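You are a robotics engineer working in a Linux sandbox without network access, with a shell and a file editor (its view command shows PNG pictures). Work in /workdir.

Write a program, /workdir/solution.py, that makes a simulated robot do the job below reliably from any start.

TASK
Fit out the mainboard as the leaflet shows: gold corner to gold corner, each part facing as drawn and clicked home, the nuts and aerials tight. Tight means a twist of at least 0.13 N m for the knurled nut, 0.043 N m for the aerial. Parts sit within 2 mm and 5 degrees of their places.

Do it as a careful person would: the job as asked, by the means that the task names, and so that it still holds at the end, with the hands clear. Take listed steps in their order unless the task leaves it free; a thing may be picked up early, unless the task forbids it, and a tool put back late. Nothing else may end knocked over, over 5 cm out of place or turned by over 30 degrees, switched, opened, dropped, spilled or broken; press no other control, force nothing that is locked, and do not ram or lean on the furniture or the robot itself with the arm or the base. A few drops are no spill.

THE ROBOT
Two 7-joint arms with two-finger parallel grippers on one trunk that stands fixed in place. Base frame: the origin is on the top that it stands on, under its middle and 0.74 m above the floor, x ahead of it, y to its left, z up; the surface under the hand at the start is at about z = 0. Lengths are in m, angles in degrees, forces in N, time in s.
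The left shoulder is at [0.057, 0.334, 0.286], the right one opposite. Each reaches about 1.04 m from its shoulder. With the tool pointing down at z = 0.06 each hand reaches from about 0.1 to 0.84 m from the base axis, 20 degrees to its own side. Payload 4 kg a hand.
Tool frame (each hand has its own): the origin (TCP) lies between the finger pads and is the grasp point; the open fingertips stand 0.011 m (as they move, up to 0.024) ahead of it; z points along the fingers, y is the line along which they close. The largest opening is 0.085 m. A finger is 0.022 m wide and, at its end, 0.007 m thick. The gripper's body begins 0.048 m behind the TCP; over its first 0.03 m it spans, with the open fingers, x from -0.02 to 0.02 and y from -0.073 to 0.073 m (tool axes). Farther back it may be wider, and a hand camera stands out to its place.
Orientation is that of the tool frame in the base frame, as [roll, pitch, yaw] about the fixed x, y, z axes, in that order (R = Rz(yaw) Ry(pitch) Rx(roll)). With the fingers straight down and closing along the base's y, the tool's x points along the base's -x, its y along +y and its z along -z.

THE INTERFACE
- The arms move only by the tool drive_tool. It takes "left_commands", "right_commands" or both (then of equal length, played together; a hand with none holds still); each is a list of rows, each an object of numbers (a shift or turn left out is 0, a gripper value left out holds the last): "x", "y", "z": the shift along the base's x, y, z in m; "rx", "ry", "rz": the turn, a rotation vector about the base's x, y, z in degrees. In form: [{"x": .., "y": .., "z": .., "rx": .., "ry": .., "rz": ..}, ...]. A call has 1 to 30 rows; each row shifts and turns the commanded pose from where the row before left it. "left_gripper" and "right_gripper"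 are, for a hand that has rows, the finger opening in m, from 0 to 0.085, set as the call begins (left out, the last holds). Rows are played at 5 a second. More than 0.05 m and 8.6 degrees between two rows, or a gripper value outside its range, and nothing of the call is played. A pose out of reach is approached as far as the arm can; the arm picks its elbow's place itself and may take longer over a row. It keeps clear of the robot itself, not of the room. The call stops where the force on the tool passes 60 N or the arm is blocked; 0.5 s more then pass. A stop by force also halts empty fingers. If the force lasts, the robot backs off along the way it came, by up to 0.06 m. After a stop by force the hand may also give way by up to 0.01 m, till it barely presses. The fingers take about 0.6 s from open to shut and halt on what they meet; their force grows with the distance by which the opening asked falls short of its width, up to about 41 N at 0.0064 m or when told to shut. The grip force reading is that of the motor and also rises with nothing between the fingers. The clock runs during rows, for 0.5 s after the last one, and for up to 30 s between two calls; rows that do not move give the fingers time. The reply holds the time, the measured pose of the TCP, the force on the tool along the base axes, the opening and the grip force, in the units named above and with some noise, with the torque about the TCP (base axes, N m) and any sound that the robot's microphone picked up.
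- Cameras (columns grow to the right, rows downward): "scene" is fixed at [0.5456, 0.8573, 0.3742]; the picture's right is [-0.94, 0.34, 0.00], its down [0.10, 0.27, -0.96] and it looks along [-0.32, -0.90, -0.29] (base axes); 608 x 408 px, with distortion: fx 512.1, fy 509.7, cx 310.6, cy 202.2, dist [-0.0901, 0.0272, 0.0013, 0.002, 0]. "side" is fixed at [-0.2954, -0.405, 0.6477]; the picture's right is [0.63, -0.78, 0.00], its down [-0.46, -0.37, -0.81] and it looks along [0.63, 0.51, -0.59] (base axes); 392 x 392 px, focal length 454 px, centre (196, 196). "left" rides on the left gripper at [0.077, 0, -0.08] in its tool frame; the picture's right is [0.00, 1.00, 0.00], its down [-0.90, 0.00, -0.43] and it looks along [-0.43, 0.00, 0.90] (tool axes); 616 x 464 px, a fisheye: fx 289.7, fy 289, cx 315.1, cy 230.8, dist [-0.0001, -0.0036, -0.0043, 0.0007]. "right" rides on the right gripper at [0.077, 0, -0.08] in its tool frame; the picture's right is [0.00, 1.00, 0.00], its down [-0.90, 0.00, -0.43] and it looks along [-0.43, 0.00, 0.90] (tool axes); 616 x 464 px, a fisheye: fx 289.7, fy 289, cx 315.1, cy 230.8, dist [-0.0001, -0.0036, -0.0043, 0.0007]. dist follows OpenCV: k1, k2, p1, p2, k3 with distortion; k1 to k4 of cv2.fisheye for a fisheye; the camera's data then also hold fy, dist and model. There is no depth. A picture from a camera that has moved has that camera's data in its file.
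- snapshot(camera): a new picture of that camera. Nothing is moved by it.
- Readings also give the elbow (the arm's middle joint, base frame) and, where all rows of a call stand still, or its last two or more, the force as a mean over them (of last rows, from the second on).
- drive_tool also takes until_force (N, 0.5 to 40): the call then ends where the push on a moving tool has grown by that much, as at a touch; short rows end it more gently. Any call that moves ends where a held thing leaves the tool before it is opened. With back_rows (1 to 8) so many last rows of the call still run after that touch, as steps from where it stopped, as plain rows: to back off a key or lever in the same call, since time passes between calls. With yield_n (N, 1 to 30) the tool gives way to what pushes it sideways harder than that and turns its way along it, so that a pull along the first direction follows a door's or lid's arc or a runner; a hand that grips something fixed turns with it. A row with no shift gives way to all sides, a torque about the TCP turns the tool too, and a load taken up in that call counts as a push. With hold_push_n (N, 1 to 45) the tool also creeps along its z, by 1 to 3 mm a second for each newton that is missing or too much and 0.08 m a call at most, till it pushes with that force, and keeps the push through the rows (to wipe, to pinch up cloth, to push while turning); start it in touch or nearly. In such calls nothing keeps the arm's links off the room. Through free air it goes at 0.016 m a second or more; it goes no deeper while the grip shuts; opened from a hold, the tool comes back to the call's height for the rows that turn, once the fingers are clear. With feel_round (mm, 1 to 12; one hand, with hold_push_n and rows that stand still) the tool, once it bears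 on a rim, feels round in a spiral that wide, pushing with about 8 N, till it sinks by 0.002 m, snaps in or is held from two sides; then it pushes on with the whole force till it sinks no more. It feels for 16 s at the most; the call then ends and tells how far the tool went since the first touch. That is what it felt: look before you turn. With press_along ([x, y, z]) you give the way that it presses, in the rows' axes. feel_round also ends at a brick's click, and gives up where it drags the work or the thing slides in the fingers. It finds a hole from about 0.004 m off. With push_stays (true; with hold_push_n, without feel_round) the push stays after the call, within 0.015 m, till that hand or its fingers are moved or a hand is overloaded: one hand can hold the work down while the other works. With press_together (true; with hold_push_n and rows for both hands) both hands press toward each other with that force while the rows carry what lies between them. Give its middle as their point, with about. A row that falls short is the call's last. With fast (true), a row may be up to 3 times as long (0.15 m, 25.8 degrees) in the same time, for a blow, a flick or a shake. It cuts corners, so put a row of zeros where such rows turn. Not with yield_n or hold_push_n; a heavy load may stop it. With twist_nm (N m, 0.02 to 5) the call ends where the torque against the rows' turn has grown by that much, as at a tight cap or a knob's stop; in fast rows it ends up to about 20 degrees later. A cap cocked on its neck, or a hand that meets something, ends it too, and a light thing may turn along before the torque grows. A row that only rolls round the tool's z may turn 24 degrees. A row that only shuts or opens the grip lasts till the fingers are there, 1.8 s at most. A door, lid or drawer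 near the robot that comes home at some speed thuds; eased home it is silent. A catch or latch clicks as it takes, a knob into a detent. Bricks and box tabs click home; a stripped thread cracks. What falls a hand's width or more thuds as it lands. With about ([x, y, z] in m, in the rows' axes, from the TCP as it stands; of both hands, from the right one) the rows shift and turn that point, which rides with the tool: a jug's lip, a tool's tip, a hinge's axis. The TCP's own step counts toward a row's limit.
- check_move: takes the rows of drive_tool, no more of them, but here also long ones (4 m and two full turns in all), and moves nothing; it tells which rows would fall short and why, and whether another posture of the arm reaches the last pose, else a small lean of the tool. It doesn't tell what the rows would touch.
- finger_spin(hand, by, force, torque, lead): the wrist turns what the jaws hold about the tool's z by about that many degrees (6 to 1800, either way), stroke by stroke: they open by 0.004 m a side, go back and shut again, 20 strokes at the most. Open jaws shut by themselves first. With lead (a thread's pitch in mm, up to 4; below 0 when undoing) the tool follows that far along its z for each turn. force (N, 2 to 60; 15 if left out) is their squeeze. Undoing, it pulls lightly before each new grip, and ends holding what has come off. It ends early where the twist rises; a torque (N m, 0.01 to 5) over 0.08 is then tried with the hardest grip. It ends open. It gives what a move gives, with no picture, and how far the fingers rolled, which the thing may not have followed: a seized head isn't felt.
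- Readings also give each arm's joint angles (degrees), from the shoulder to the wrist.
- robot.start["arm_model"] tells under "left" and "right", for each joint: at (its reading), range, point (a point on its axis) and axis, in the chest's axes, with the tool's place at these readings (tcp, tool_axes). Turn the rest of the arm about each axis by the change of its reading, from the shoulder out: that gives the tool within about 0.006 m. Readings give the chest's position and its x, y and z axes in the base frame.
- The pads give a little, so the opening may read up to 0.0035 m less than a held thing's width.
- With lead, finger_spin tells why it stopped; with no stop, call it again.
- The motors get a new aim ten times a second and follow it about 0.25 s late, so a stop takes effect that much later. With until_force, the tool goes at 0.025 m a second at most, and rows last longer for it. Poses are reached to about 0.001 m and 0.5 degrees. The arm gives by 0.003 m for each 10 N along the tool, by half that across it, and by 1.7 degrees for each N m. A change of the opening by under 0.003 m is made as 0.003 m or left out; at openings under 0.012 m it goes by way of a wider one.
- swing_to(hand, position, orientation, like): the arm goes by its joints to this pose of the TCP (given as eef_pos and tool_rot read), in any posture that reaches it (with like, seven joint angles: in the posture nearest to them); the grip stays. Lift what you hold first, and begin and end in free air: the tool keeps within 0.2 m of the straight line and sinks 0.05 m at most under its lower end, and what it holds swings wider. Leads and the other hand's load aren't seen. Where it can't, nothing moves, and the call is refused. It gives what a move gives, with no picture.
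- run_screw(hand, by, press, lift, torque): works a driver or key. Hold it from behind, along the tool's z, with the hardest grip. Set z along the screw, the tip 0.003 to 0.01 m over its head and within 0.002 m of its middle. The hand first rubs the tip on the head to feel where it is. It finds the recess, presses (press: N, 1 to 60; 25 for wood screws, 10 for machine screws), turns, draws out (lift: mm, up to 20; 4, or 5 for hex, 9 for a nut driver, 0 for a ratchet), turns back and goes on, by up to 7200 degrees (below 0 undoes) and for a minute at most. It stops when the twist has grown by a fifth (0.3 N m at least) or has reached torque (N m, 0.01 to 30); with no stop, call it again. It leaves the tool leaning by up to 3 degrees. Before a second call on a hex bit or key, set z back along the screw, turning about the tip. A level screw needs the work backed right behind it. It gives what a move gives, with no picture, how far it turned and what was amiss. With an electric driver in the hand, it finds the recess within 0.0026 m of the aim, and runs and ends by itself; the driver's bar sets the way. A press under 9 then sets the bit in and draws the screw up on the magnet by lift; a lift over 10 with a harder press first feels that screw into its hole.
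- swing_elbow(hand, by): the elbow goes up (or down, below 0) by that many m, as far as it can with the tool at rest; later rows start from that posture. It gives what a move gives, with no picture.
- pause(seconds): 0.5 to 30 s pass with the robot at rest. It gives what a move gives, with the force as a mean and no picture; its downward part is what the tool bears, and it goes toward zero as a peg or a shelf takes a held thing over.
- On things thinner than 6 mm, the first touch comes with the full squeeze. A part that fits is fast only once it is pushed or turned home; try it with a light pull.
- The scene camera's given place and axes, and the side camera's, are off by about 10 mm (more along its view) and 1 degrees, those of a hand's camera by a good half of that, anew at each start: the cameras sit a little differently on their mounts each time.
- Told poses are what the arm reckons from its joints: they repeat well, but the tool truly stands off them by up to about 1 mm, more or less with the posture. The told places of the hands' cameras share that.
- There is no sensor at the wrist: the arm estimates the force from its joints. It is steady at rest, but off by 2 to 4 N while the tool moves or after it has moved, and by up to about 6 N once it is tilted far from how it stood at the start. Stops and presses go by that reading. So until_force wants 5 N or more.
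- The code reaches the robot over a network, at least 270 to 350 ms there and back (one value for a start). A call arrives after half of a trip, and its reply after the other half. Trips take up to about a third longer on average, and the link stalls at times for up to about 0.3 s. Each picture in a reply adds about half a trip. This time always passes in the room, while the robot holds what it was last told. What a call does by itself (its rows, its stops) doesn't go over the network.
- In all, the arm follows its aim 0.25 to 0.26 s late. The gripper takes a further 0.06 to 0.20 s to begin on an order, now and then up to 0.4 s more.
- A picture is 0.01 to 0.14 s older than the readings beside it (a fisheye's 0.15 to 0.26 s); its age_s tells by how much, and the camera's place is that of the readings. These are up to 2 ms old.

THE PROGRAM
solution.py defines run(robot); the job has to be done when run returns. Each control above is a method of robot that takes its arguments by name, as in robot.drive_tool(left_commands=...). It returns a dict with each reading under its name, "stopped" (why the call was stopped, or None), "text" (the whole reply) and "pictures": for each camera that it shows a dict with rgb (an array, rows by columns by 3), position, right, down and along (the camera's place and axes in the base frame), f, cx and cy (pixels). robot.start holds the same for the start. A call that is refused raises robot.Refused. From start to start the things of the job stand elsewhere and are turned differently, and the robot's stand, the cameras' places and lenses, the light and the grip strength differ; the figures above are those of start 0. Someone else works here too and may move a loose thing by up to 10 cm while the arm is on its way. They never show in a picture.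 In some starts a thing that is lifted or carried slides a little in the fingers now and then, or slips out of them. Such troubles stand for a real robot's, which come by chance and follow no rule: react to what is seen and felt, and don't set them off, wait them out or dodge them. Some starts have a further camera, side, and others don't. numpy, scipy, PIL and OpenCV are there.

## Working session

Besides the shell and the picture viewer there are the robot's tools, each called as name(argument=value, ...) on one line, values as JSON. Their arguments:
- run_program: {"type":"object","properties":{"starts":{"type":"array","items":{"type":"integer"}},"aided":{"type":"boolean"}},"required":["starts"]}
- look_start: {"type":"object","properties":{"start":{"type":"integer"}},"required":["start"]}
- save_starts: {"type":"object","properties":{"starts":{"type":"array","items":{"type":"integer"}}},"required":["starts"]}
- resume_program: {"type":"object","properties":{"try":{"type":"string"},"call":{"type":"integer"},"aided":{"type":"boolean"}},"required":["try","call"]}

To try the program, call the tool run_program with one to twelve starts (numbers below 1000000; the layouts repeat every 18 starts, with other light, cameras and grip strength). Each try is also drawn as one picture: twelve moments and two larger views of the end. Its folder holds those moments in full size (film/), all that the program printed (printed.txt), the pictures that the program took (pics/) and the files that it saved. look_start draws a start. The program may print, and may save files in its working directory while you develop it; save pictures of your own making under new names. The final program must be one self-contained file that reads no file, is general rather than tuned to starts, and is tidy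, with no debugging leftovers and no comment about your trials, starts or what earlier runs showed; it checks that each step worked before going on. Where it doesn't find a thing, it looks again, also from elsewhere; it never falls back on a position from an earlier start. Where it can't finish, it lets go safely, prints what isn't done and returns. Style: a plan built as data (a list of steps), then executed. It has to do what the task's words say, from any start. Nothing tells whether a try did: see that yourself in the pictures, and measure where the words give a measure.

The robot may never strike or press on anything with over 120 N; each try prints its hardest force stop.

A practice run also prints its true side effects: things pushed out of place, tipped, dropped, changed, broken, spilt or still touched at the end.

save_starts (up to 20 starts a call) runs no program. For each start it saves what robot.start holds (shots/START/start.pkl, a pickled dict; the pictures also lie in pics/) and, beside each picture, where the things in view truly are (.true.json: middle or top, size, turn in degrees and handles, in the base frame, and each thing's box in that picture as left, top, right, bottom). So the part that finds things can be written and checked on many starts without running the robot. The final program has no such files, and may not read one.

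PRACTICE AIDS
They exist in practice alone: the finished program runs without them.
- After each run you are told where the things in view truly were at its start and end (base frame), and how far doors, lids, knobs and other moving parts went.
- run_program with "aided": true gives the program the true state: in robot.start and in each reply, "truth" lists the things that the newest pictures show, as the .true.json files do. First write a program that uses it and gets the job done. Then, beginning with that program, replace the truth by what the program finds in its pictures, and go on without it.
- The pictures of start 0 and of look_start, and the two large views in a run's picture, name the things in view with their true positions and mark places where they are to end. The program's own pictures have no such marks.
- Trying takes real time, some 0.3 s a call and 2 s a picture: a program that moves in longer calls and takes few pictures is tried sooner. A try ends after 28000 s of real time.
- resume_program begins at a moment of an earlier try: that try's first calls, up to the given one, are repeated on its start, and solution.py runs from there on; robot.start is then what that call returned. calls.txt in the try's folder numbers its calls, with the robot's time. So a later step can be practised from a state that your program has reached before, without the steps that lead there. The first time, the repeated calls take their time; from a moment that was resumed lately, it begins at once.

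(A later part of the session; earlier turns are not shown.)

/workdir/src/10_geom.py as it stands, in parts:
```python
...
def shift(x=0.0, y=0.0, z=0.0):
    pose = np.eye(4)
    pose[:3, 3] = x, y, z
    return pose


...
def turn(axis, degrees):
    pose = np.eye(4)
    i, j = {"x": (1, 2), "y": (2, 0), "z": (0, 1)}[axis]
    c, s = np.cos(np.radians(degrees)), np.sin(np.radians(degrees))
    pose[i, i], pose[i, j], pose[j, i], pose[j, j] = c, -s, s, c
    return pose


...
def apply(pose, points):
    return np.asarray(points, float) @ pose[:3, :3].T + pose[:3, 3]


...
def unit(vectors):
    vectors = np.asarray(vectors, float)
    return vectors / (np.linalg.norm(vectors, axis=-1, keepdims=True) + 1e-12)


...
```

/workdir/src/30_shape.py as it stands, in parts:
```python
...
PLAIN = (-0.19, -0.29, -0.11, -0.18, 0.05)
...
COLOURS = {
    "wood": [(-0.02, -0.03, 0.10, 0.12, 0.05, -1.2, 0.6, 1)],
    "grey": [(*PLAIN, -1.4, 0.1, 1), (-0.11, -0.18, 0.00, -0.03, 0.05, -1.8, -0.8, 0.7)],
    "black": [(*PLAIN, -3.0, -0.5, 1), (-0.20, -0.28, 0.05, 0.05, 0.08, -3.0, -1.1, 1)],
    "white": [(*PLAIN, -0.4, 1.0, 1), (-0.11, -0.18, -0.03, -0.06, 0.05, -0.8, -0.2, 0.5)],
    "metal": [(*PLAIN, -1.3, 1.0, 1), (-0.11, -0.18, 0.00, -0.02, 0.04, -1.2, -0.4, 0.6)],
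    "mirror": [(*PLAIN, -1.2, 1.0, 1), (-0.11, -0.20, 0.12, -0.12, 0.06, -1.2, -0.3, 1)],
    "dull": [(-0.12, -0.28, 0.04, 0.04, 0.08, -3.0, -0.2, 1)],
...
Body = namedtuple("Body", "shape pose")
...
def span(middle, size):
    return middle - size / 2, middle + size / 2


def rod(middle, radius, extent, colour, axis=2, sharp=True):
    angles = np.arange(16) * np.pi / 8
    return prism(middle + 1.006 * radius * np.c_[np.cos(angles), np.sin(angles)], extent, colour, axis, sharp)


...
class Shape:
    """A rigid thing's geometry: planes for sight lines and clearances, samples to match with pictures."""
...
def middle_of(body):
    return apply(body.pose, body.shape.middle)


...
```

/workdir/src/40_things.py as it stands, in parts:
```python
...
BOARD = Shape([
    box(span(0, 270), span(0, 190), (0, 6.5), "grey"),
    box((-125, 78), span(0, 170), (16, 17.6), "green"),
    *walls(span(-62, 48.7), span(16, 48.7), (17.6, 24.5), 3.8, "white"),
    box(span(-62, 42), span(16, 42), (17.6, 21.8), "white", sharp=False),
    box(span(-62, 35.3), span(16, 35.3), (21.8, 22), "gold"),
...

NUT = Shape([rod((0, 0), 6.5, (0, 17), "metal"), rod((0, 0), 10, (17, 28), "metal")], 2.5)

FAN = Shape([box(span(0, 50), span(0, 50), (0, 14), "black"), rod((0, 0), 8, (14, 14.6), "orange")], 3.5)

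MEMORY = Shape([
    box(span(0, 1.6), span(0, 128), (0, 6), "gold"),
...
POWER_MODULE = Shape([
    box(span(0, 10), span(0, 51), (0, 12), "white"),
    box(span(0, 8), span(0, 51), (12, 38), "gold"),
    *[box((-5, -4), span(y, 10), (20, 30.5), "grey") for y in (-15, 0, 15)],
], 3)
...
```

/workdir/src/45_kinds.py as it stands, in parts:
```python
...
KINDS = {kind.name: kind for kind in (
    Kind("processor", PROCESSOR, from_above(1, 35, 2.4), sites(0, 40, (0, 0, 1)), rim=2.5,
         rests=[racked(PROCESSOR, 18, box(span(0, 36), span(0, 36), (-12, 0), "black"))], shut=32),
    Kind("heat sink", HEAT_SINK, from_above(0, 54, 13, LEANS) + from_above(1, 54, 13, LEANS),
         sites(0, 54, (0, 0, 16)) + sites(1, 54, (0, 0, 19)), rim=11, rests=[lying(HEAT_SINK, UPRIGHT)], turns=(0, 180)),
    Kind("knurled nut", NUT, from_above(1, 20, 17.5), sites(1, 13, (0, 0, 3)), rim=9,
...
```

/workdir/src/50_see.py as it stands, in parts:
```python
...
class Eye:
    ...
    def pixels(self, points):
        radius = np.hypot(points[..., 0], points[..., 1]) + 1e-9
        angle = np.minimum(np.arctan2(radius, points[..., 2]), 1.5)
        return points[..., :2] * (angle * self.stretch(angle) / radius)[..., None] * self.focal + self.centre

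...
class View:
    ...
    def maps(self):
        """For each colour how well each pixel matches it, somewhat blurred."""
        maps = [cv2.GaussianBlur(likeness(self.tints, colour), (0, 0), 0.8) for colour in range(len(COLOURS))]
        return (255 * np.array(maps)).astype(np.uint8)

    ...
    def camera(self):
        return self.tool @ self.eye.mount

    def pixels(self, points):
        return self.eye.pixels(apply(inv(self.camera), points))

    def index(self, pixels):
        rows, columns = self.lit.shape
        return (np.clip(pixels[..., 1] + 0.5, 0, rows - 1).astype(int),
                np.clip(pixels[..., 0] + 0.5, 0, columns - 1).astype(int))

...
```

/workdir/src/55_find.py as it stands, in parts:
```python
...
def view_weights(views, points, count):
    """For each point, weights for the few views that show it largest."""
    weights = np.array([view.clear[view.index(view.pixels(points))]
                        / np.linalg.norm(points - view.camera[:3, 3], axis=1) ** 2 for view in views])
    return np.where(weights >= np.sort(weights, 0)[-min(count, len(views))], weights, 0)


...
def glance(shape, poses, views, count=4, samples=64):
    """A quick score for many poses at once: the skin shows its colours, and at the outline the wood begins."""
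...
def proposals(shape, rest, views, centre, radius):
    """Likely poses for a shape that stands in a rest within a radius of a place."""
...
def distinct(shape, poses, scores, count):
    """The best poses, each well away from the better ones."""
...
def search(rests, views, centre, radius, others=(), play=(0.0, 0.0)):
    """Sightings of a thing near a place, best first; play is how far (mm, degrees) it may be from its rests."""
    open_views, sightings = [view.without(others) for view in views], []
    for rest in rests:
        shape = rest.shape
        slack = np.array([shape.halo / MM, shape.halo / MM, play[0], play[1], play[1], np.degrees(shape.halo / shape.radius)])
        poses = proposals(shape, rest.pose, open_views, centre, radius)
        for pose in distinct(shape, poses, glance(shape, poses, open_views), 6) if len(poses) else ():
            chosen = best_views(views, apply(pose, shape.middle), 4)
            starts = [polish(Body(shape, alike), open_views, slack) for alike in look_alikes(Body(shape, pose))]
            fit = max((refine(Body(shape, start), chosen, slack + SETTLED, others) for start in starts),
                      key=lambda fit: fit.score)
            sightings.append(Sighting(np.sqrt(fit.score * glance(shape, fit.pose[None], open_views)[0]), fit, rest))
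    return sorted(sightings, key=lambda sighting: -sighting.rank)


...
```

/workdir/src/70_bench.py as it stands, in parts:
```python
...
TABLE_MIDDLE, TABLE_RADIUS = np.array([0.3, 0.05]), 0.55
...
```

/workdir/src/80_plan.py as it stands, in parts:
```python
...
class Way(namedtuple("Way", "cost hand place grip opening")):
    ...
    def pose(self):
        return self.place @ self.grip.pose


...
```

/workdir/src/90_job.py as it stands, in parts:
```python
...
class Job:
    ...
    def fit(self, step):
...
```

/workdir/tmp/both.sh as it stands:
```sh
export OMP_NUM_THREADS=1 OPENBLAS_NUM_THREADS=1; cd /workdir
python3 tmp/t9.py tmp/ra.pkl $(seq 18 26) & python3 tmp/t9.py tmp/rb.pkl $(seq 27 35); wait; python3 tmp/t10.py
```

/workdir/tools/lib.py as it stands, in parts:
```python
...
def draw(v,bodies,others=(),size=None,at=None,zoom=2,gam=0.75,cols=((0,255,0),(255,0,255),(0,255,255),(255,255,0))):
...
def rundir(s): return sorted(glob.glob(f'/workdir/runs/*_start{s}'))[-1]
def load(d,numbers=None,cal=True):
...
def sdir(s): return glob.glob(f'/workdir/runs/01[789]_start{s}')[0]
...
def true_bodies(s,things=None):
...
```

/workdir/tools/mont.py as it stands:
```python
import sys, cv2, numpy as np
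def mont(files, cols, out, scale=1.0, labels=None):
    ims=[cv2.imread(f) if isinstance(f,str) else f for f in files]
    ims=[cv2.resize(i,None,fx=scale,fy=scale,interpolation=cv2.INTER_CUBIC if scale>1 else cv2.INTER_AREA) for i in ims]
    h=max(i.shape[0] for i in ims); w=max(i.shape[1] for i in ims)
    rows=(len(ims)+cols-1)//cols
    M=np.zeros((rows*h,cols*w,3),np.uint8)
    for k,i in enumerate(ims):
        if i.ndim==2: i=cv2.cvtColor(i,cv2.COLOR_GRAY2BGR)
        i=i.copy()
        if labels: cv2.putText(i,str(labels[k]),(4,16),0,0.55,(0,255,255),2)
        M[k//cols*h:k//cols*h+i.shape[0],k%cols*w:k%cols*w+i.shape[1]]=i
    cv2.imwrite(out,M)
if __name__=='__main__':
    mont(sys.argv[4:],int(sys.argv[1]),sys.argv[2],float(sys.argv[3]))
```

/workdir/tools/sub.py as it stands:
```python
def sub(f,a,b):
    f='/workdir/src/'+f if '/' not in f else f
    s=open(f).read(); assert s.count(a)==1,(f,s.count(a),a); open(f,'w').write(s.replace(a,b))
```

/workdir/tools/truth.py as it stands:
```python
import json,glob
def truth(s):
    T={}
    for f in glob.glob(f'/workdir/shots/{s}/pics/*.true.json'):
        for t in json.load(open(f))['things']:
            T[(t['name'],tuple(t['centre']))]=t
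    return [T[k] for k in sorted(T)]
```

```bash
cd /workdir; cat tmp/t9.py; cat tmp/t10.py; cat > tmp/s3.py <<'EOF'
exec(open('tools/lib.py').read())
for s in (8,22):
    V=load(rundir(s),range(16)); 
    allv=load(rundir(s),[16,17,18,19,20,21,22,23,24,25,26,27,28,29,30,31,32,33,34,35,36,37])
    for v in V:
        v.eye.mount=[u for u in allv if u.hand==v.hand][0].eye.mount
    tb=true_bodies(s); T=truth(s%18); b=[t for t in T if t['name'].startswith('mainboard test')][0]
    others=[Body(BOARD,shift(*b['centre'][:2])@turn('z',b['yaw']))]+[x[1][0] for x in tb if x[0]!='knurled nut']
    nuts=[middle_of(x[1][0]) for x in tb if x[0]=='knurled nut']
    G=search(KINDS['knurled nut'].rests,V,TABLE_MIDDLE,TABLE_RADIUS,others)
    print(s,nuts)
    for g in G:
        m=apply(g.fit.pose,NUT.middle); print(f'{g.rank:.2f} o{g.fit.outline:.2f} c{g.fit.colour:.2f}',m,min(np.linalg.norm(m-n) for n in nuts)<.01)
    for n in nuts: print(view_weights(V,n[None],16)[:,0].round(0))
EOF
python3 tmp/s3.py
```

```text
exec(open('/workdir/tools/lib.py').read())
PO=pickle.load(open('tmp/poses.pkl','rb')); res={}
ORDER=['graphics card','memory module','drive','aerial','boot stick','processor','fan','heat sink','power module','knurled nut']
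only=os.environ.get('K')
for s in map(int,sys.argv[2:]):
    d=sdir(s); V=load(d); known=[Body(BOARD,pickle.load(open(d+'/cal.pkl','rb'))['left'][1])]
    for name in ORDER:
        K=KINDS[name]; T=[P for n,P in PO[s] if KN[n]==name]; t0=time.time()
        def hold(P): return [Body(r.holder,shift(*P[:2,3])@turn('z',yaw_of(P))@r.pose) for r in K.rests if r.holder and P[2,2]>0.9]
        if not only or any(o in name for o in only.split(',')):
            fits=search(K.rests,V,np.array([0.3,0.05]),0.55,known)
            rows=[]
            for rank,f,_ in fits:
                m=apply(f.pose,K.shape.middle); e=min((np.linalg.norm(m-apply(P,K.shape.middle)),i) for i,P in enumerate(T)); P=T[e[1]]
                ang=min(apart(f.pose,P@turn('z',a))[1] for a in (K.turns if len(K.turns)<6 else range(0,360,2)))
                if name=='power module': ang=np.degrees(np.arccos(np.clip(-f.pose[2,0],-1,1)))
                rows.append((rank,f.score,f.colour,e[0]*1000,ang,e[1],*m))
            res[s,name]=(np.array(rows).reshape(-1,9),len(T),time.time()-t0)
        for P in T: known+=[Body(K.shape,P),*hold(P)]
pickle.dump(res,open(sys.argv[1],'wb'))
import pickle,numpy as np
np.set_printoptions(precision=2,suppress=True,linewidth=200)
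R={**pickle.load(open('tmp/ra.pkl','rb')),**pickle.load(open('tmp/rb.pkl','rb'))}
for name in dict.fromkeys(k[1] for k in R):
    tr=[];fa=[];fl=[];err=[];tm=[];bad=[]
    for (s,n),(r,cnt,t) in sorted(R.items()):
        if n!=name: continue
        good=(r[:,3]<5)&(r[:,4]<15); ts=[r[good&(r[:,5]==i)][:,0].max(initial=0) for i in range(cnt)]
        f=r[r[:,3]>20][:,0].max(initial=0); l=r[~good&(r[:,3]<=20)][:,0].max(initial=0); tr+=ts; fa.append(f); fl.append(l); tm.append(t)
        if good.any(): err.append(r[good][0,3:5])
        if min(ts)<max(f,l)+0.08: bad.append((s,np.round(ts,2).tolist(),round(float(f),2),round(float(l),2),r[~good][0,6:9].round(2).tolist() if (~good).any() else ''))
    print(f'{name:14s} true',np.percentile(tr,[0,10,50]),'false',np.percentile(fa,[50,100]),'near-wrong',np.percentile(fl,[50,100]),'err',np.max(err,0),'t',round(np.mean(tm),1))
    for b in bad[:8]: print('     ',b)
8 [array([ 0.12, -0.17,  0.01]), array([ 0.3 , -0.18,  0.01])]
0.48 o0.33 c0.73 [ 0.3  -0.18  0.01] True
0.37 o0.20 c0.62 [0.24 0.36 0.01] False
0.36 o0.17 c0.63 [0.3  0.38 0.01] False
0.36 o0.20 c0.62 [0.23 0.41 0.01] False
0.33 o0.20 c0.55 [0.4  0.18 0.01] False
0.00 o0.26 c0.71 [0.46 0.01 0.01] False
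[2. 3. 4. 2. 0. 9. 9. 6. 0. 7. 0. 4. 6. 4. 0. 7.]
[ 2.  0.  6.  0. 11.  0. 15.  9.  6. 10.  6.  5. 10.  7.  7.  0.]
22 [array([ 0.14, -0.2 ,  0.01]), array([ 0.49, -0.28,  0.01])]
0.47 o0.32 c0.73 [ 0.49 -0.28  0.01] True
0.47 o0.35 c0.70 [ 0.14 -0.2   0.01] True
0.42 o0.23 c0.70 [0.24 0.36 0.01] False
0.41 o0.20 c0.73 [0.23 0.4  0.01] False
0.38 o0.26 c0.71 [0.44 0.18 0.01] False
0.37 o0.16 c0.72 [0.3  0.38 0.01] False
[ 2.  0.  4.  2.  0. 12. 11.  0.  0.  8.  0.  5.  7.  5.  7.  7.]
[ 0.  0.  0.  0.  5.  0.  0.  5. 10.  0.  0.  5.  0.  5.  0.  4.]
```

```bash
cd /workdir; cat > tmp/s1.py <<'EOF'
exec(open('tools/lib.py').read())
s=8
V=load(rundir(s),range(16)); allv=load(rundir(s),range(16,38))
for v in V: v.eye.mount=[u for u in allv if u.hand==v.hand][0].eye.mount
at=np.array([.117,-.172,.01])
w=view_weights(V,at[None],16)[:,0]
ims=[]
for i in np.argsort(-w)[:6]:
    v=V[i]; im=draw(v,[],size=60,at=at,zoom=4); 
    c=v.pixels(at); x0=int(np.clip(c[0]-30,0,616-60)); y0=int(np.clip(c[1]-30,0,464-60))
    m=cv2.resize(v.maps[list(COLOURS).index('metal')][y0:y0+60,x0:x0+60],None,fx=4,fy=4,interpolation=0)
    ims.append(np.vstack([im,np.dstack([m]*3)])); print(i,c,w[i])
cv2.imwrite('tmp/a.png',np.hstack(ims))
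rest=KINDS['knurled nut'].rests[0]
P=proposals(NUT,rest.pose,V,at,0.02); print(len(P)); g=glance(NUT,P,V); print(np.sort(g)[-5:])
P=proposals(NUT,rest.pose,V,TABLE_MIDDLE,TABLE_RADIUS); g=glance(NUT,P,V); D=distinct(NUT,P,g,15); print(np.c_[D[:,:3,3],glance(NUT,D,V)])
print([(round(x.rank,2),x.fit.pose[:3,3]) for x in search([rest],V,at,0.03)])
EOF
python3 tmp/s1.py
```

```text
5 [557.94  83.54] 9.18705227807141
6 [528.52 302.27] 8.869244308904827
15 [ 99.21 177.11] 6.881460438639562
9 [215.93 247.33] 6.623306850209008
12 [499.48 255.45] 6.132359758735882
7 [343.56 355.15] 5.705199798211703
456
[0.36 0.36 0.36 0.36 0.37]
[[ 0.3  -0.17  0.01  0.46]
 [ 0.39 -0.21  0.01  0.44]
 [ 0.25  0.4   0.01  0.43]
 [ 0.42  0.16  0.01  0.4 ]
 [ 0.31  0.39  0.01  0.39]
 [ 0.22 -0.11  0.01  0.39]
 [ 0.52 -0.2   0.01  0.38]
 [ 0.42  0.17  0.01  0.38]
 [ 0.35  0.19  0.01  0.37]
 [ 0.38 -0.13  0.01  0.37]
 [ 0.1  -0.18  0.01  0.37]
 [ 0.22  0.35  0.01  0.36]
 [ 0.42  0.35  0.01  0.36]
 [ 0.54  0.2   0.01  0.35]
 [ 0.33  0.21  0.01  0.34]]
[(np.float64(0.3), array([ 0.11, -0.15,  0.01]))]
```

View /workdir/tmp/a.png

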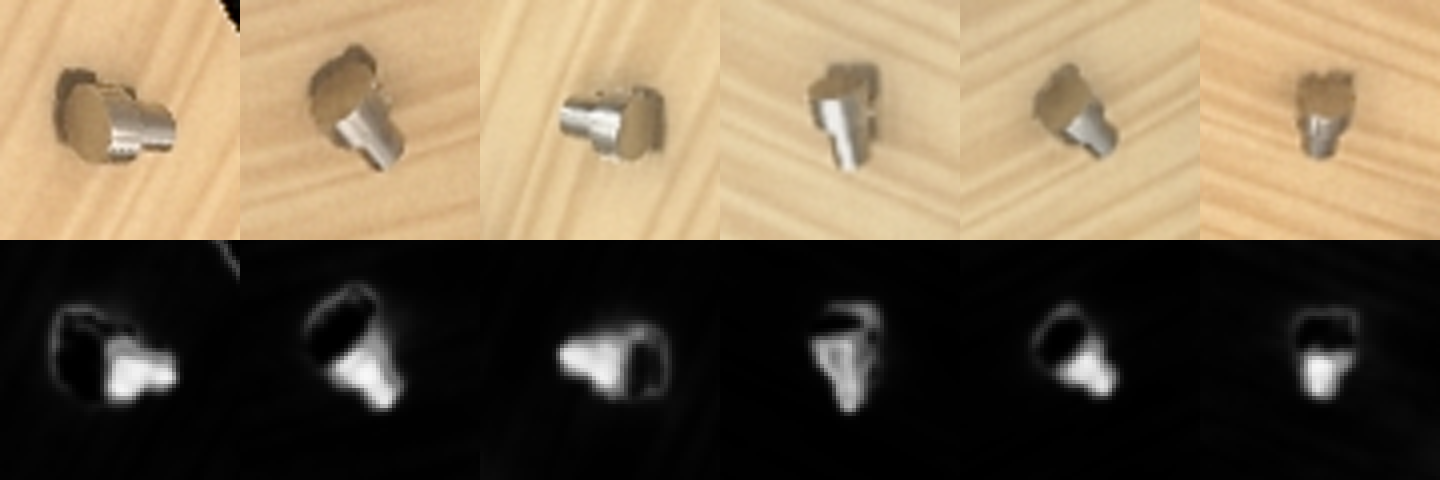

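```bash
cd /workdir; cat tmp/p3.py; cat tmp/p4.py; cat > tmp/s4.py <<'EOF'
exec(open('tools/lib.py').read())
PO=pickle.load(open('tmp/poses.pkl','rb'))
ims=[]
for s in (19,29,30):
    V=load(sdir(s)); P=[P for n,P in PO[s] if n=='power module'][0]; at=apply(P,POWER_MODULE.middle)
    w=view_weights(V,at[None],16)[:,0]
    ims.append(np.hstack([draw(V[i],[],size=150,at=at,zoom=2.4) for i in np.argsort(-w)[:3]]))
cv2.imwrite('tmp/a.png',np.vstack(ims))
EOF
python3 tmp/s4.py
```

```text
exec(open('/workdir/tools/lib.py').read())
def trace(*a): pass
PO=pickle.load(open('tmp/poses.pkl','rb'))
class R: pass
def bench_of(s):
    d=sdir(s); robot=R(); robot.start=pickle.load(open(f'/workdir/shots/{s%18}/start.pkl','rb')); rig=Rig(robot); b=Bench(rig)
    b.board=pickle.load(open(d+'/cal.pkl','rb'))['left'][1]; b.overview=load(d)
    for n,P in PO[s]:
        K=KINDS[KN[n]]; p=Part(K,levelled(Body(K.shape,P)))
        if n=='power module': p.pose=search(K.rests[:1],b.overview,middle_of(p.body),0.02,[Body(BOARD,b.board)])[0].fit.pose; p.pose=levelled(p.body)
        if K.rests[0].holder: p.holder=Body(K.rests[0].holder,p.pose)
        b.parts.append(p)
    b.chart(); return b
if __name__=='__main__':
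  for s in map(int,sys.argv[1:]):
    b=bench_of(s); pl=Planner(b); out=[]; t=time.time()
    for st in PLAN:
        ps=by_cost(k for p in b.parts if p.kind.name==st.kind and p.pose is not None for k in pl.picks(p,shift_mm(*st.seat)))
        if not ps: out.append(st.kind[:4]+' NONE'); continue
        k=ps[0]; w=k.way; lean=np.degrees(np.arccos(min(1,-w.pose[2,2])))
        out.append(f"{st.kind[:2]} {w.hand[0].upper() if not k.seating else w.hand[0]}{w.cost:.1f}+{k.cost-w.cost-(0 if k.seating else 5):.1f}{f'/{lean:.0f}' if lean>3 else ''}")
        k.part.pose=None; k.part.seat=shift_mm(*st.seat)
    print(s%18,' '.join(out),f'{time.time()-t:.0f}s',flush=True)
exec(open('/workdir/tmp/p3.py').read().split("if __name__")[0])
NAMES={id(globals()[n]):n for n in list(globals()) if isinstance(globals()[n],Shape)}
def why(b,hand,pose,opening,bodies):
    g=gripper(pose,opening); q,st=b.rig.chains[hand].postures(pose); pts=apply(pose,g.shape.cloud[::7])
    out=f"{hand[0]} p{pose[:3,3]} z{pose[:3,2]} open{opening*1000:.0f} strain {st[0]:.1f} q{np.degrees(q[0]).round().astype(int)} map {12*np.clip((b.heights[cell_of(pts)]-pts[:,2])/.01+.3,0,1).mean():.1f} table {apply(pose,g.shape.corners)[:,2].min()*1000:.1f}"
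    for body in (TRUNK,*bodies):
        c=clearance(g,body)
        if c<ROOM: out+=f" {NAMES.get(id(body.shape),'holder')}:{c*1000:.1f}"
    return out
for a in sys.argv[1:]:
    s,n=map(int,a.split(':')); b=bench_of(s+18); pl=Planner(b); print('==',a)
    for st in PLAN[:n]:
        p=min((p for p in b.parts if p.kind.name==st.kind and p.pose is not None),key=lambda p:p.pose[1,3]); p.pose=None; p.seat=shift_mm(*st.seat)
    st=PLAN[n]; p=[p for p in b.parts if p.kind.name==st.kind and p.pose is not None][0]; seat=shift_mm(*st.seat); print('part',middle_of(p.body),p.pose[2,:3],'seat',(b.board@seat)[:3,3])
    for h in HANDS:
        f=pl.fitting_grips(h,p,seat)
        for w in by_cost(f.values())[:2]: print(' seat',round(w.cost,1),why(b,h,w.pose,w.opening,b.around(p)))
        for w in pl.ways(h,itertools.product(p.kind.alike(p.pose),p.kind.grips),b.bodies(),TO_TAKE)[:2]: print(' pick',round(w.cost,1),why(b,h,w.pose,w.opening,b.bodies()))
        sg=list(site_grips(p)); ws=pl.ways(h,sg,b.bodies(),TO_TAKE)
        for w in ws[:2]: print(' site',round(w.cost,1),why(b,h,w.pose,w.opening,b.bodies()))
        if not ws and sg: print(' site0',why(b,h,sg[0][0]@sg[0][1].pose,sg[0][1].width+.01,b.bodies()))
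    for k in pl.picks(p,seat)[:1]:
        print(' BEST',why(b,k.way.hand,k.way.pose,k.way.opening,b.bodies())); k.seating and print('     ',why(b,k.way.hand,k.seating.pose,k.seating.opening,b.around(p)))
```

View /workdir/tmp/a.png

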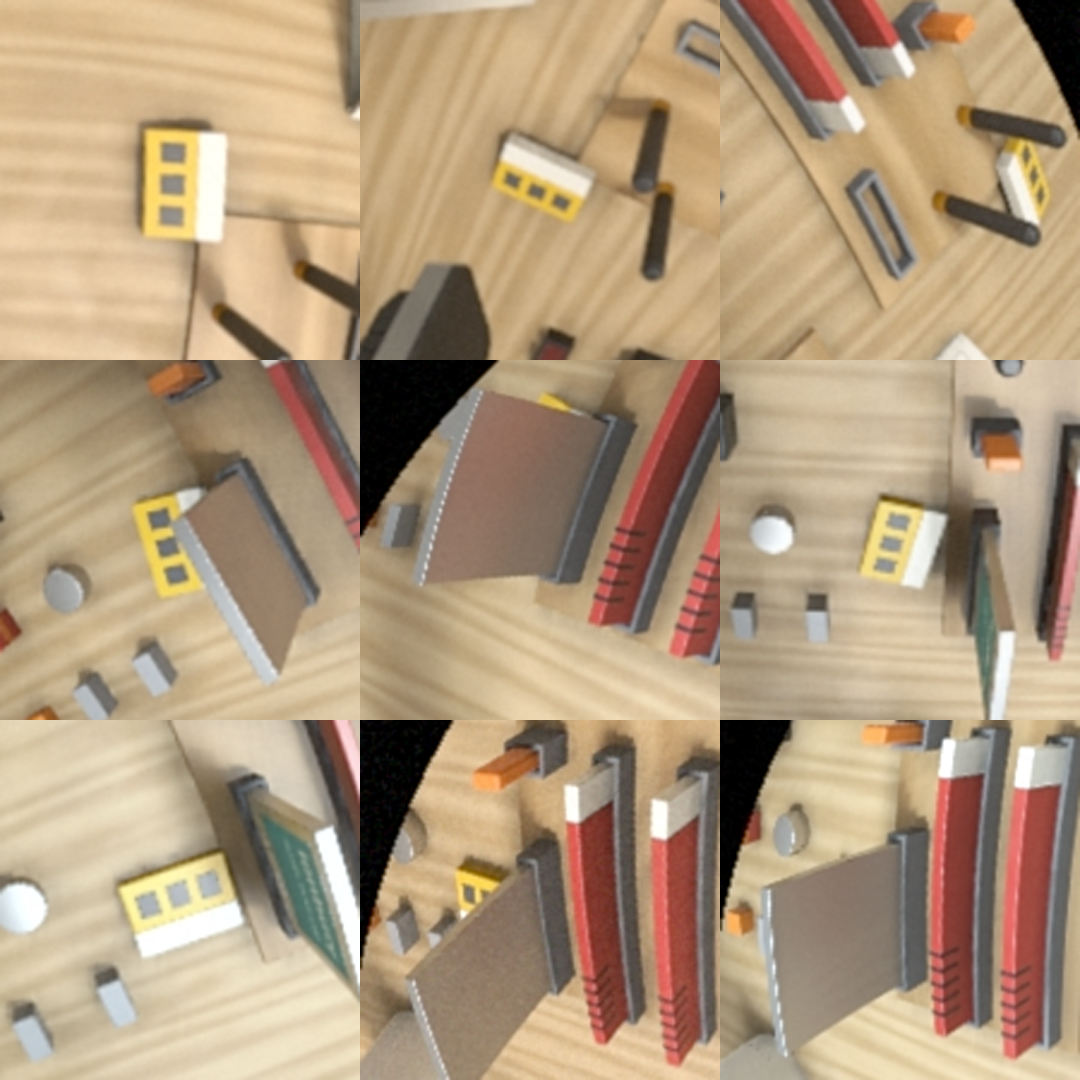

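```bash
cd /workdir; python3 tmp/p4.py 1:7 11:7 12:7 7:9 0:11 2>&1 | cut -c1-220
```

```text
== 1:7
part [0.48 0.24 0.01] [-1.  0. -0.] seat [ 0.3  -0.02  0.02]
 seat 0.2 l p[ 0.3  -0.02  0.06] z[ 0. -0. -1.] open19 strain 0.2 q[ 28  43 -40 109  39  43 -19] map 0.0 table 39.4
 seat 0.8 l p[ 0.3  -0.01  0.06] z[ 0.08 -0.23 -0.97] open19 strain 0.0 q[ 23  37 -39 123  59  22 -36] map 0.0 table 37.9 BOARD:7.1
 site0 l p[0.48 0.23 0.02] z[-0. -0. -1.] open61 strain 0.0 q[ 23  41  14 109 -18  32  92] map 0.0 table 6.4 AERIAL:-4.6 POWER_MODULE:5.0
 seat -0.0 r p[ 0.3  -0.02  0.06] z[ 0. -0. -1.] open19 strain 0.0 q[ 24  41 -41 114  40  41  18] map 0.0 table 39.4
 seat 0.7 r p[ 0.3  -0.02  0.06] z[ 0. -0. -1.] open19 strain 0.7 q[  61   33   12  115  -12   33 -112] map 0.0 table 39.4
 site0 r p[0.48 0.23 0.02] z[-0. -0. -1.] open61 strain 3.8 q[  63   74   42   35  -41   79 -128] map 0.0 table 6.4 AERIAL:-4.6 POWER_MODULE:5.0
== 11:7
part [0.29 0.36 0.  ] [-1.  0. -0.] seat [0.18 0.03 0.02]
 seat 0.4 l p[0.18 0.03 0.06] z[-0. -0. -1.] open19 strain 0.4 q[ 38  34 -40 128  42  32 -31] map 0.0 table 39.3
 seat 1.3 l p[0.18 0.03 0.06] z[-0.05  0.24 -0.97] open19 strain 0.6 q[ 43  42 -40 114  33  52 -24] map 0.0 table 37.9 BOARD:7.1
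 site0 l p[0.29 0.35 0.02] z[-0.  0. -1.] open61 strain inf q[  24   35   39  148  -83   22 -164] map 0.0 table 4.3 POWER_MODULE:5.0 DRIVE:-12.1
 seat 0.6 r p[0.18 0.03 0.06] z[-0. -0. -1.] open19 strain 0.6 q[ 44  39 -40 116  40  39  -9] map 0.0 table 39.3
 seat 1.3 r p[0.18 0.03 0.06] z[-0. -0. -1.] open19 strain 1.3 q[  99   36   39  118  -38   38 -114] map 0.0 table 39.3
 site0 r p[0.29 0.35 0.02] z[-0.  0. -1.] open61 strain 6.9 q[  80   76   40   29  -39   81 -166] map 0.0 table 4.3 POWER_MODULE:5.0 DRIVE:-12.1
== 12:7
part [0.22 0.21 0.  ] [-1.  0.  0.] seat [ 0.31 -0.18  0.02]
 seat 1.7 l p[ 0.31 -0.18  0.06] z[ 0. -0. -1.] open19 strain 1.7 q[ 43  56 -42  79  39  60  91] map 0.0 table 39.6
 seat 1.7 l p[ 0.31 -0.18  0.06] z[ 0. -0. -1.] open19 strain 1.7 q[ 43  56 -42  79  39  60 -89] map 0.0 table 39.6
 site0 l p[0.21 0.21 0.02] z[ 0.  0. -1.] open61 strain inf q[  65   35   38  155 -101   21 -107] map 0.0 table 4.0 holder:-1.8 POWER_MODULE:5.0 DRIVE:-17.6
 seat 0.6 r p[ 0.31 -0.18  0.06] z[ 0. -0. -1.] open19 strain 0.6 q[  1  32 -42 133  46  30  97] map 0.0 table 39.6
 seat 0.6 r p[ 0.31 -0.18  0.06] z[ 0. -0. -1.] open19 strain 0.6 q[  1  32 -42 133  47  30 -83] map 0.0 table 39.6
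 site0 r p[0.21 0.21 0.02] z[ 0.  0. -1.] open61 strain 2.3 q[ 65  53 -17  81  18  48  87] map 0.0 table 4.0 holder:-1.8 POWER_MODULE:5.0 DRIVE:-17.6
== 7:9
part [0.36 0.31 0.03] [-0. -0.  1.] seat [0.12 0.04 0.02]
 seat 1.2 l p[0.12 0.04 0.07] z[ 0. -0. -1.] open18 strain 0.9 q[  65   26  -17  132   18   25 -105] map 0.0 table 46.9
 seat 1.3 l p[0.12 0.04 0.07] z[-0.24 -0.03 -0.97] open18 strain 0.3 q[ 32  35 -43 129  20  29 -96] map 0.0 table 45.5
 pick 0.5 l p[0.36 0.31 0.05] z[-0.  0. -1.] open33 strain 0.5 q[-25  34 -39 132  47  29 -52] map 0.0 table 31.6 STICK:8.0
 pick 0.7 l p[0.37 0.31 0.06] z[-0.24  0.   -0.97] open33 strain 0.0 q[ 13  34  13 119 -11  42   9] map 0.0 table 30.1 STICK:8.0
 seat 1.1 r p[0.12 0.04 0.07] z[ 0. -0. -1.] open18 strain 0.8 q[  53   37  -39  118   37   38 -109] map 0.0 table 46.9
 seat 1.5 r p[0.12 0.04 0.07] z[ 0. -0. -1.] open18 strain 0.8 q[ 52  38 -41 118  40  39  68] map 0.4 table 46.9 holder:7.7
 pick 3.9 r p[0.36 0.31 0.05] z[-0.  0. -1.] open33 strain 3.9 q[ 62  71 -15  30  14  79 -69] map 0.0 table 31.6 STICK:8.0
 pick 3.9 r p[0.36 0.31 0.05] z[-0.  0. -1.] open33 strain 3.9 q[ 61  72 -17  30  16  79 110] map 0.0 table 31.6 STICK:8.0
 BEST r p[0.35 0.31 0.06] z[ 0.24 -0.   -0.97] open33 strain 3.3 q[ 60  70 -38  45  52  74 -91] map 0.0 table 30.1 STICK:8.0 DRIVE:2.7
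      r p[0.12 0.04 0.07] z[ 0.03 -0.24 -0.97] open27 strain 2.1 q[ 112   43   43  106  -27   57 -138] map 0.0 table 45.9 holder:-1.7
== 0:11
part [0.42 0.36 0.04] [-0.  0.  1.] seat [0.19 0.16 0.03]
 pick -0.0 l p[0.42 0.36 0.08] z[ 0.  0. -1.] open28 strain 0.0 q[ 23  32  39 122 -34  37 -80] map 0.0 table 52.9
 pick -0.0 l p[0.42 0.36 0.08] z[ 0.  0. -1.] open28 strain 0.0 q[ 24  33  42 122 -36  38 102] map 0.0 table 52.9
 site 4.0 l p[0.41 0.38 0.04] z[ 0.43 -0.75 -0.5 ] open28 strain 0.9 q[-67  61 -20 122 122 -44  -9] map 0.1 table 16.6
 site 4.0 l p[0.41 0.38 0.04] z[ 0.43 -0.75 -0.5 ] open28 strain 0.9 q[-67  61 -20 122 122 -44  -9] map 0.1 table 16.6
 seat 1.4 r p[0.19 0.16 0.1 ] z[ 0. -0. -1.] open22 strain 1.4 q[  51   46  -42   90   35   57 -105] map 0.0 table 79.8
 seat 1.4 r p[0.19 0.16 0.1 ] z[ 0. -0. -1.] open22 strain 1.4 q[  51   46  -42   90   35   57 -105] map 0.0 table 79.8
 site 7.1 r p[0.41 0.36 0.04] z[ 0.75  0.43 -0.5 ] open28 strain 3.9 q[  58   75  -39   78  125   67 -127] map 0.0 table 16.6
 site 7.1 r p[0.41 0.36 0.04] z[ 0.75  0.43 -0.5 ] open28 strain 3.9 q[  58   75  -39   78  125   67 -127] map 0.0 table 16.6
```

```bash
cd /workdir; ls -t tmp/*.png | head -40 | tr '\n' ' '; ls pics | head
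```

```text
tmp/a.png tmp/m.png 
```

```bash
cd /workdir; cat > tmp/s5.py <<'EOF'
import pickle,glob,numpy as np,cv2
best=[]
for f in glob.glob('runs/00[2-9]*/*.pkl')+glob.glob('runs/01[0-6]*/*.pkl'):
    try:
        d=pickle.load(open(f,'rb')); p=d['pic']
    except Exception as e: continue
    a=np.array(p['along'])
    if a[0]>0.6: best.append((round(p['position'][0],2),round(p['position'][1],2),round(p['position'][2],2),f))
for b in sorted(best)[-20:]: print(b)
EOF
python3 tmp/s5.py; ls runs | head -30 | tr '\n' ' '
```

```text
(np.float64(0.34), np.float64(0.02), np.float64(0.18), 'runs/003_start8/P8.pkl')
(np.float64(0.43), np.float64(-0.04), np.float64(0.19), 'runs/002_start0/L11.pkl')
(np.float64(0.43), np.float64(0.05), np.float64(0.19), 'runs/002_start0/L10.pkl')
(np.float64(0.43), np.float64(0.15), np.float64(0.19), 'runs/002_start0/L9.pkl')
(np.float64(0.43), np.float64(0.24), np.float64(0.19), 'runs/002_start0/L8.pkl')
(np.float64(0.44), np.float64(-0.04), np.float64(0.21), 'runs/002_start0/L7.pkl')
(np.float64(0.44), np.float64(0.05), np.float64(0.21), 'runs/002_start0/L6.pkl')
(np.float64(0.44), np.float64(0.15), np.float64(0.21), 'runs/002_start0/L5.pkl')
(np.float64(0.44), np.float64(0.24), np.float64(0.21), 'runs/002_start0/L4.pkl')
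(np.float64(0.48), np.float64(-0.04), np.float64(0.28), 'runs/002_start0/L3.pkl')
(np.float64(0.48), np.float64(0.05), np.float64(0.28), 'runs/002_start0/L2.pkl')
(np.float64(0.48), np.float64(0.14), np.float64(0.28), 'runs/002_start0/L1.pkl')
(np.float64(0.48), np.float64(0.24), np.float64(0.28), 'runs/002_start0/L0.pkl')
002_start0 003_start8 004_start8 005_start8 006_start8 007_start8 008_start8 009_start8 010_start8 011_start8 012_start8 013_start8 014_start0 014_start1 014_start10 014_start11 014_start12 014_start2 014_start3 014_start4 014_start5 014_start6 014_start7 014_start9 015_start8 016_start8 017_start18 018_start19 018_start20 018_start21 
```

```bash
cd /workdir; python3 -c "
import pickle,numpy as np,cv2
ims=[pickle.load(open(f'runs/002_start0/L{i}.pkl','rb'))['pic']['rgb'][...,::-1] for i in (5,7,9,11)]
cv2.imwrite('tmp/a.png',cv2.resize(np.vstack([np.hstack(ims[:2]),np.hstack(ims[2:])]),None,fx=1.3,fy=1.3,interpolation=cv2.INTER_CUBIC))"
```

```text
(no output)
```

View /workdir/tmp/a.png

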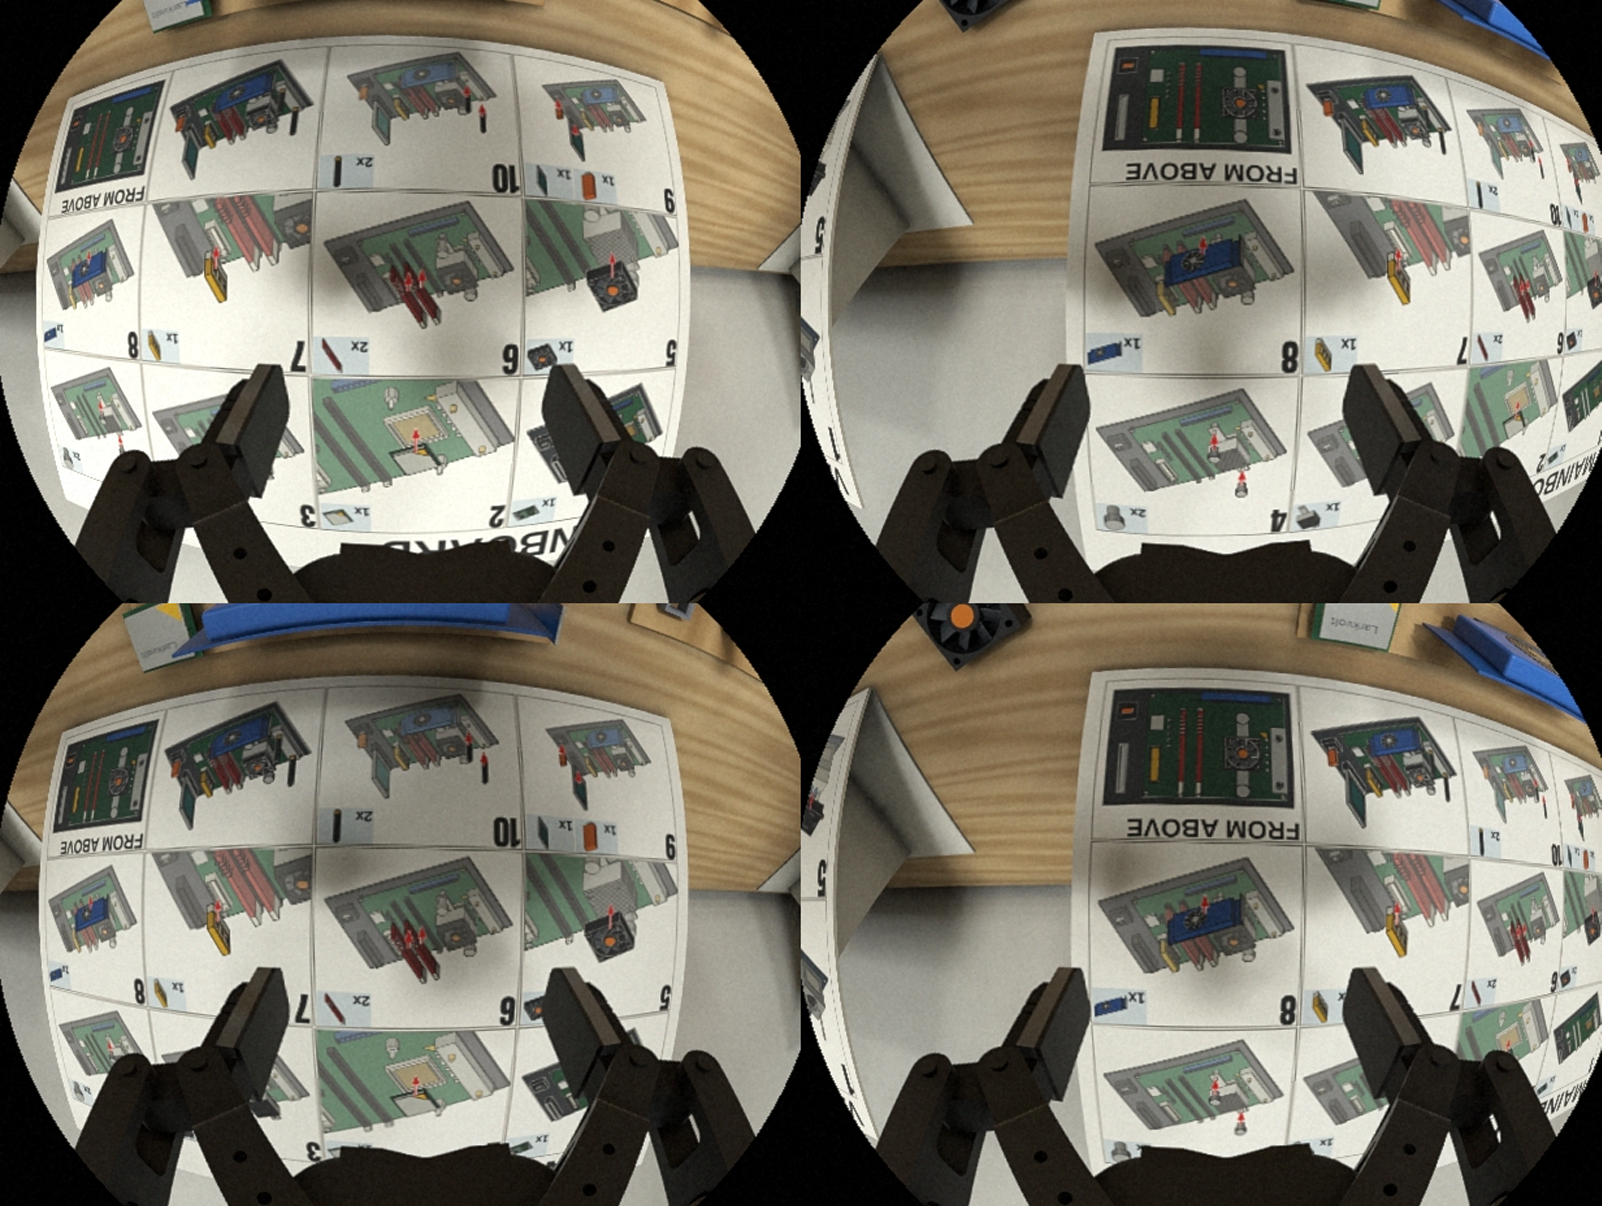

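```bash
cd /workdir; cat > tmp/s6.py <<'EOF'
exec(open('tools/lib.py').read())
PO=pickle.load(open('tmp/poses.pkl','rb'))
T=[];A=[]
for s in range(18,36,2):
    V=load(sdir(s))
    for n,P in PO[s]:
        for v in V:
            if n=='knurled nut':
                p=apply(P,[0,0,.028]); f=P[:3,2]@unit(v.camera[:3,3]-p)
                if f>0.55 and v.clear[v.index(v.pixels(p))] and np.linalg.norm(v.camera[:3,3]-p)<.45: T.append(v.tints[v.index(v.pixels(p))])
            if n=='aerial':
                p=apply(P,[0,0,.005]); d=unit(v.camera[:3,3]-p); p=p+.006*unit(d*[1,1,0])
                if d[2]<0.85 and v.clear[v.index(v.pixels(p))] and np.linalg.norm(v.camera[:3,3]-p)<.42: A.append(v.tints[v.index(v.pixels(p))])
print(len(T),np.percentile(T,[10,25,50,75,90],axis=0).T); print(len(A),np.percentile(A,[10,25,50,75,90],axis=0).T)
EOF
python3 tmp/s6.py
```

```text
25 [[-0.64 -0.58 -0.51 -0.41 -0.31]
 [ 0.02  0.03  0.04  0.05  0.06]
 [ 0.05  0.05  0.06  0.08  0.09]]
51 [[-1.17 -1.04 -0.98 -0.94 -0.84]
 [ 0.26  0.27  0.29  0.3   0.31]
 [ 0.84  0.95  1.17  1.25  1.29]]
```

```bash
cd /workdir; cat > tmp/ed1.py <<'EOF'
exec(open('tools/sub.py').read())
sub('src/30_shape.py','''    "mirror": [''','''    "shiny": [(*PLAIN, -1.3, 1.0, 1), (-0.02, -0.03, 0.06, 0.10, 0.05, -0.9, -0.35, 1)],
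    "mirror": [''')
sub('src/40_things.py','''NUT = Shape([rod((0, 0), 6.5, (0, 17), "metal"), rod((0, 0), 10, (17, 28), "metal")], 2.5)''',
'''NUT = Shape([
    rod((0, 0), 6.5, (0, 17), "metal"),
    rod((0, 0), 10, (17, 28), "metal"),
    *[rod((0, 0), radius, span(z, 0.1), "shiny", sharp=False) for radius, z in ((6.5, -0.05), (10, 16.95), (10, 28.05))],
], 2.5)''')
sub('src/55_find.py','glance(shape, poses, open_views), 6)','glance(shape, poses, open_views), 8)')
EOF
python3 tmp/ed1.py; python3 tmp/s3.py; K=nut bash tmp/both.sh
```

```text
8 [array([ 0.12, -0.17,  0.01]), array([ 0.3 , -0.18,  0.01])]
0.50 o0.25 c0.73 [ 0.12 -0.17  0.01] True
0.50 o0.33 c0.77 [ 0.3  -0.18  0.01] True
0.41 o0.23 c0.68 [0.41 0.18 0.01] False
0.31 o0.14 c0.54 [ 0.42 -0.27  0.01] False
0.26 o0.09 c0.56 [ 0.42 -0.24  0.01] False
0.24 o0.04 c0.46 [0.12 0.45 0.01] False
0.24 o0.04 c0.43 [ 0.17 -0.39  0.01] False
0.23 o0.04 c0.40 [ 0.18 -0.37  0.01] False
[2. 3. 4. 2. 0. 9. 9. 6. 0. 7. 0. 4. 6. 4. 0. 7.]
[ 2.  0.  6.  0. 11.  0. 15.  9.  6. 10.  6.  5. 10.  7.  7.  0.]
22 [array([ 0.14, -0.2 ,  0.01]), array([ 0.49, -0.28,  0.01])]
0.50 o0.32 c0.77 [ 0.49 -0.28  0.01] True
0.47 o0.34 c0.69 [ 0.14 -0.2   0.01] True
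0.26 o0.05 c0.53 [0.1  0.4  0.01] False
0.26 o0.05 c0.51 [0.12 0.43 0.01] False
0.25 o0.05 c0.51 [0.12 0.42 0.01] False
0.25 o0.04 c0.46 [0.11 0.44 0.01] False
0.23 o0.03 c0.46 [ 0.18 -0.37  0.01] False
0.23 o0.04 c0.44 [ 0.17 -0.37  0.01] False
[ 2.  0.  4.  2.  0. 12. 11.  0.  0.  8.  0.  5.  7.  5.  7.  7.]
[ 0.  0.  0.  0.  5.  0.  0.  5. 10.  0.  0.  5.  0.  5.  0.  4.]
knurled nut    true [0.  0.  0.5] false [0.45 0.48] near-wrong [0. 0.] err [0.75 1.42] t 7.4
      (18, [0.0, 0.46], 0.46, 0.0, [0.3, 0.47, 0.01])
      (19, [0.49, 0.52], 0.42, 0.0, [0.3, 0.33, 0.01])
      (20, [0.53, 0.5], 0.45, 0.0, [0.24, 0.4, 0.01])
      (21, [0.55, 0.57], 0.47, 0.0, [0.24, 0.31, 0.01])
      (22, [0.51, 0.48], 0.44, 0.0, [0.24, 0.36, 0.01])
      (23, [0.54, 0.0], 0.42, 0.0, [0.25, 0.37, 0.01])
      (24, [0.0, 0.5], 0.37, 0.0, [0.3, 0.53, 0.01])
      (25, [0.53, 0.51], 0.45, 0.0, [0.24, 0.4, 0.01])
```

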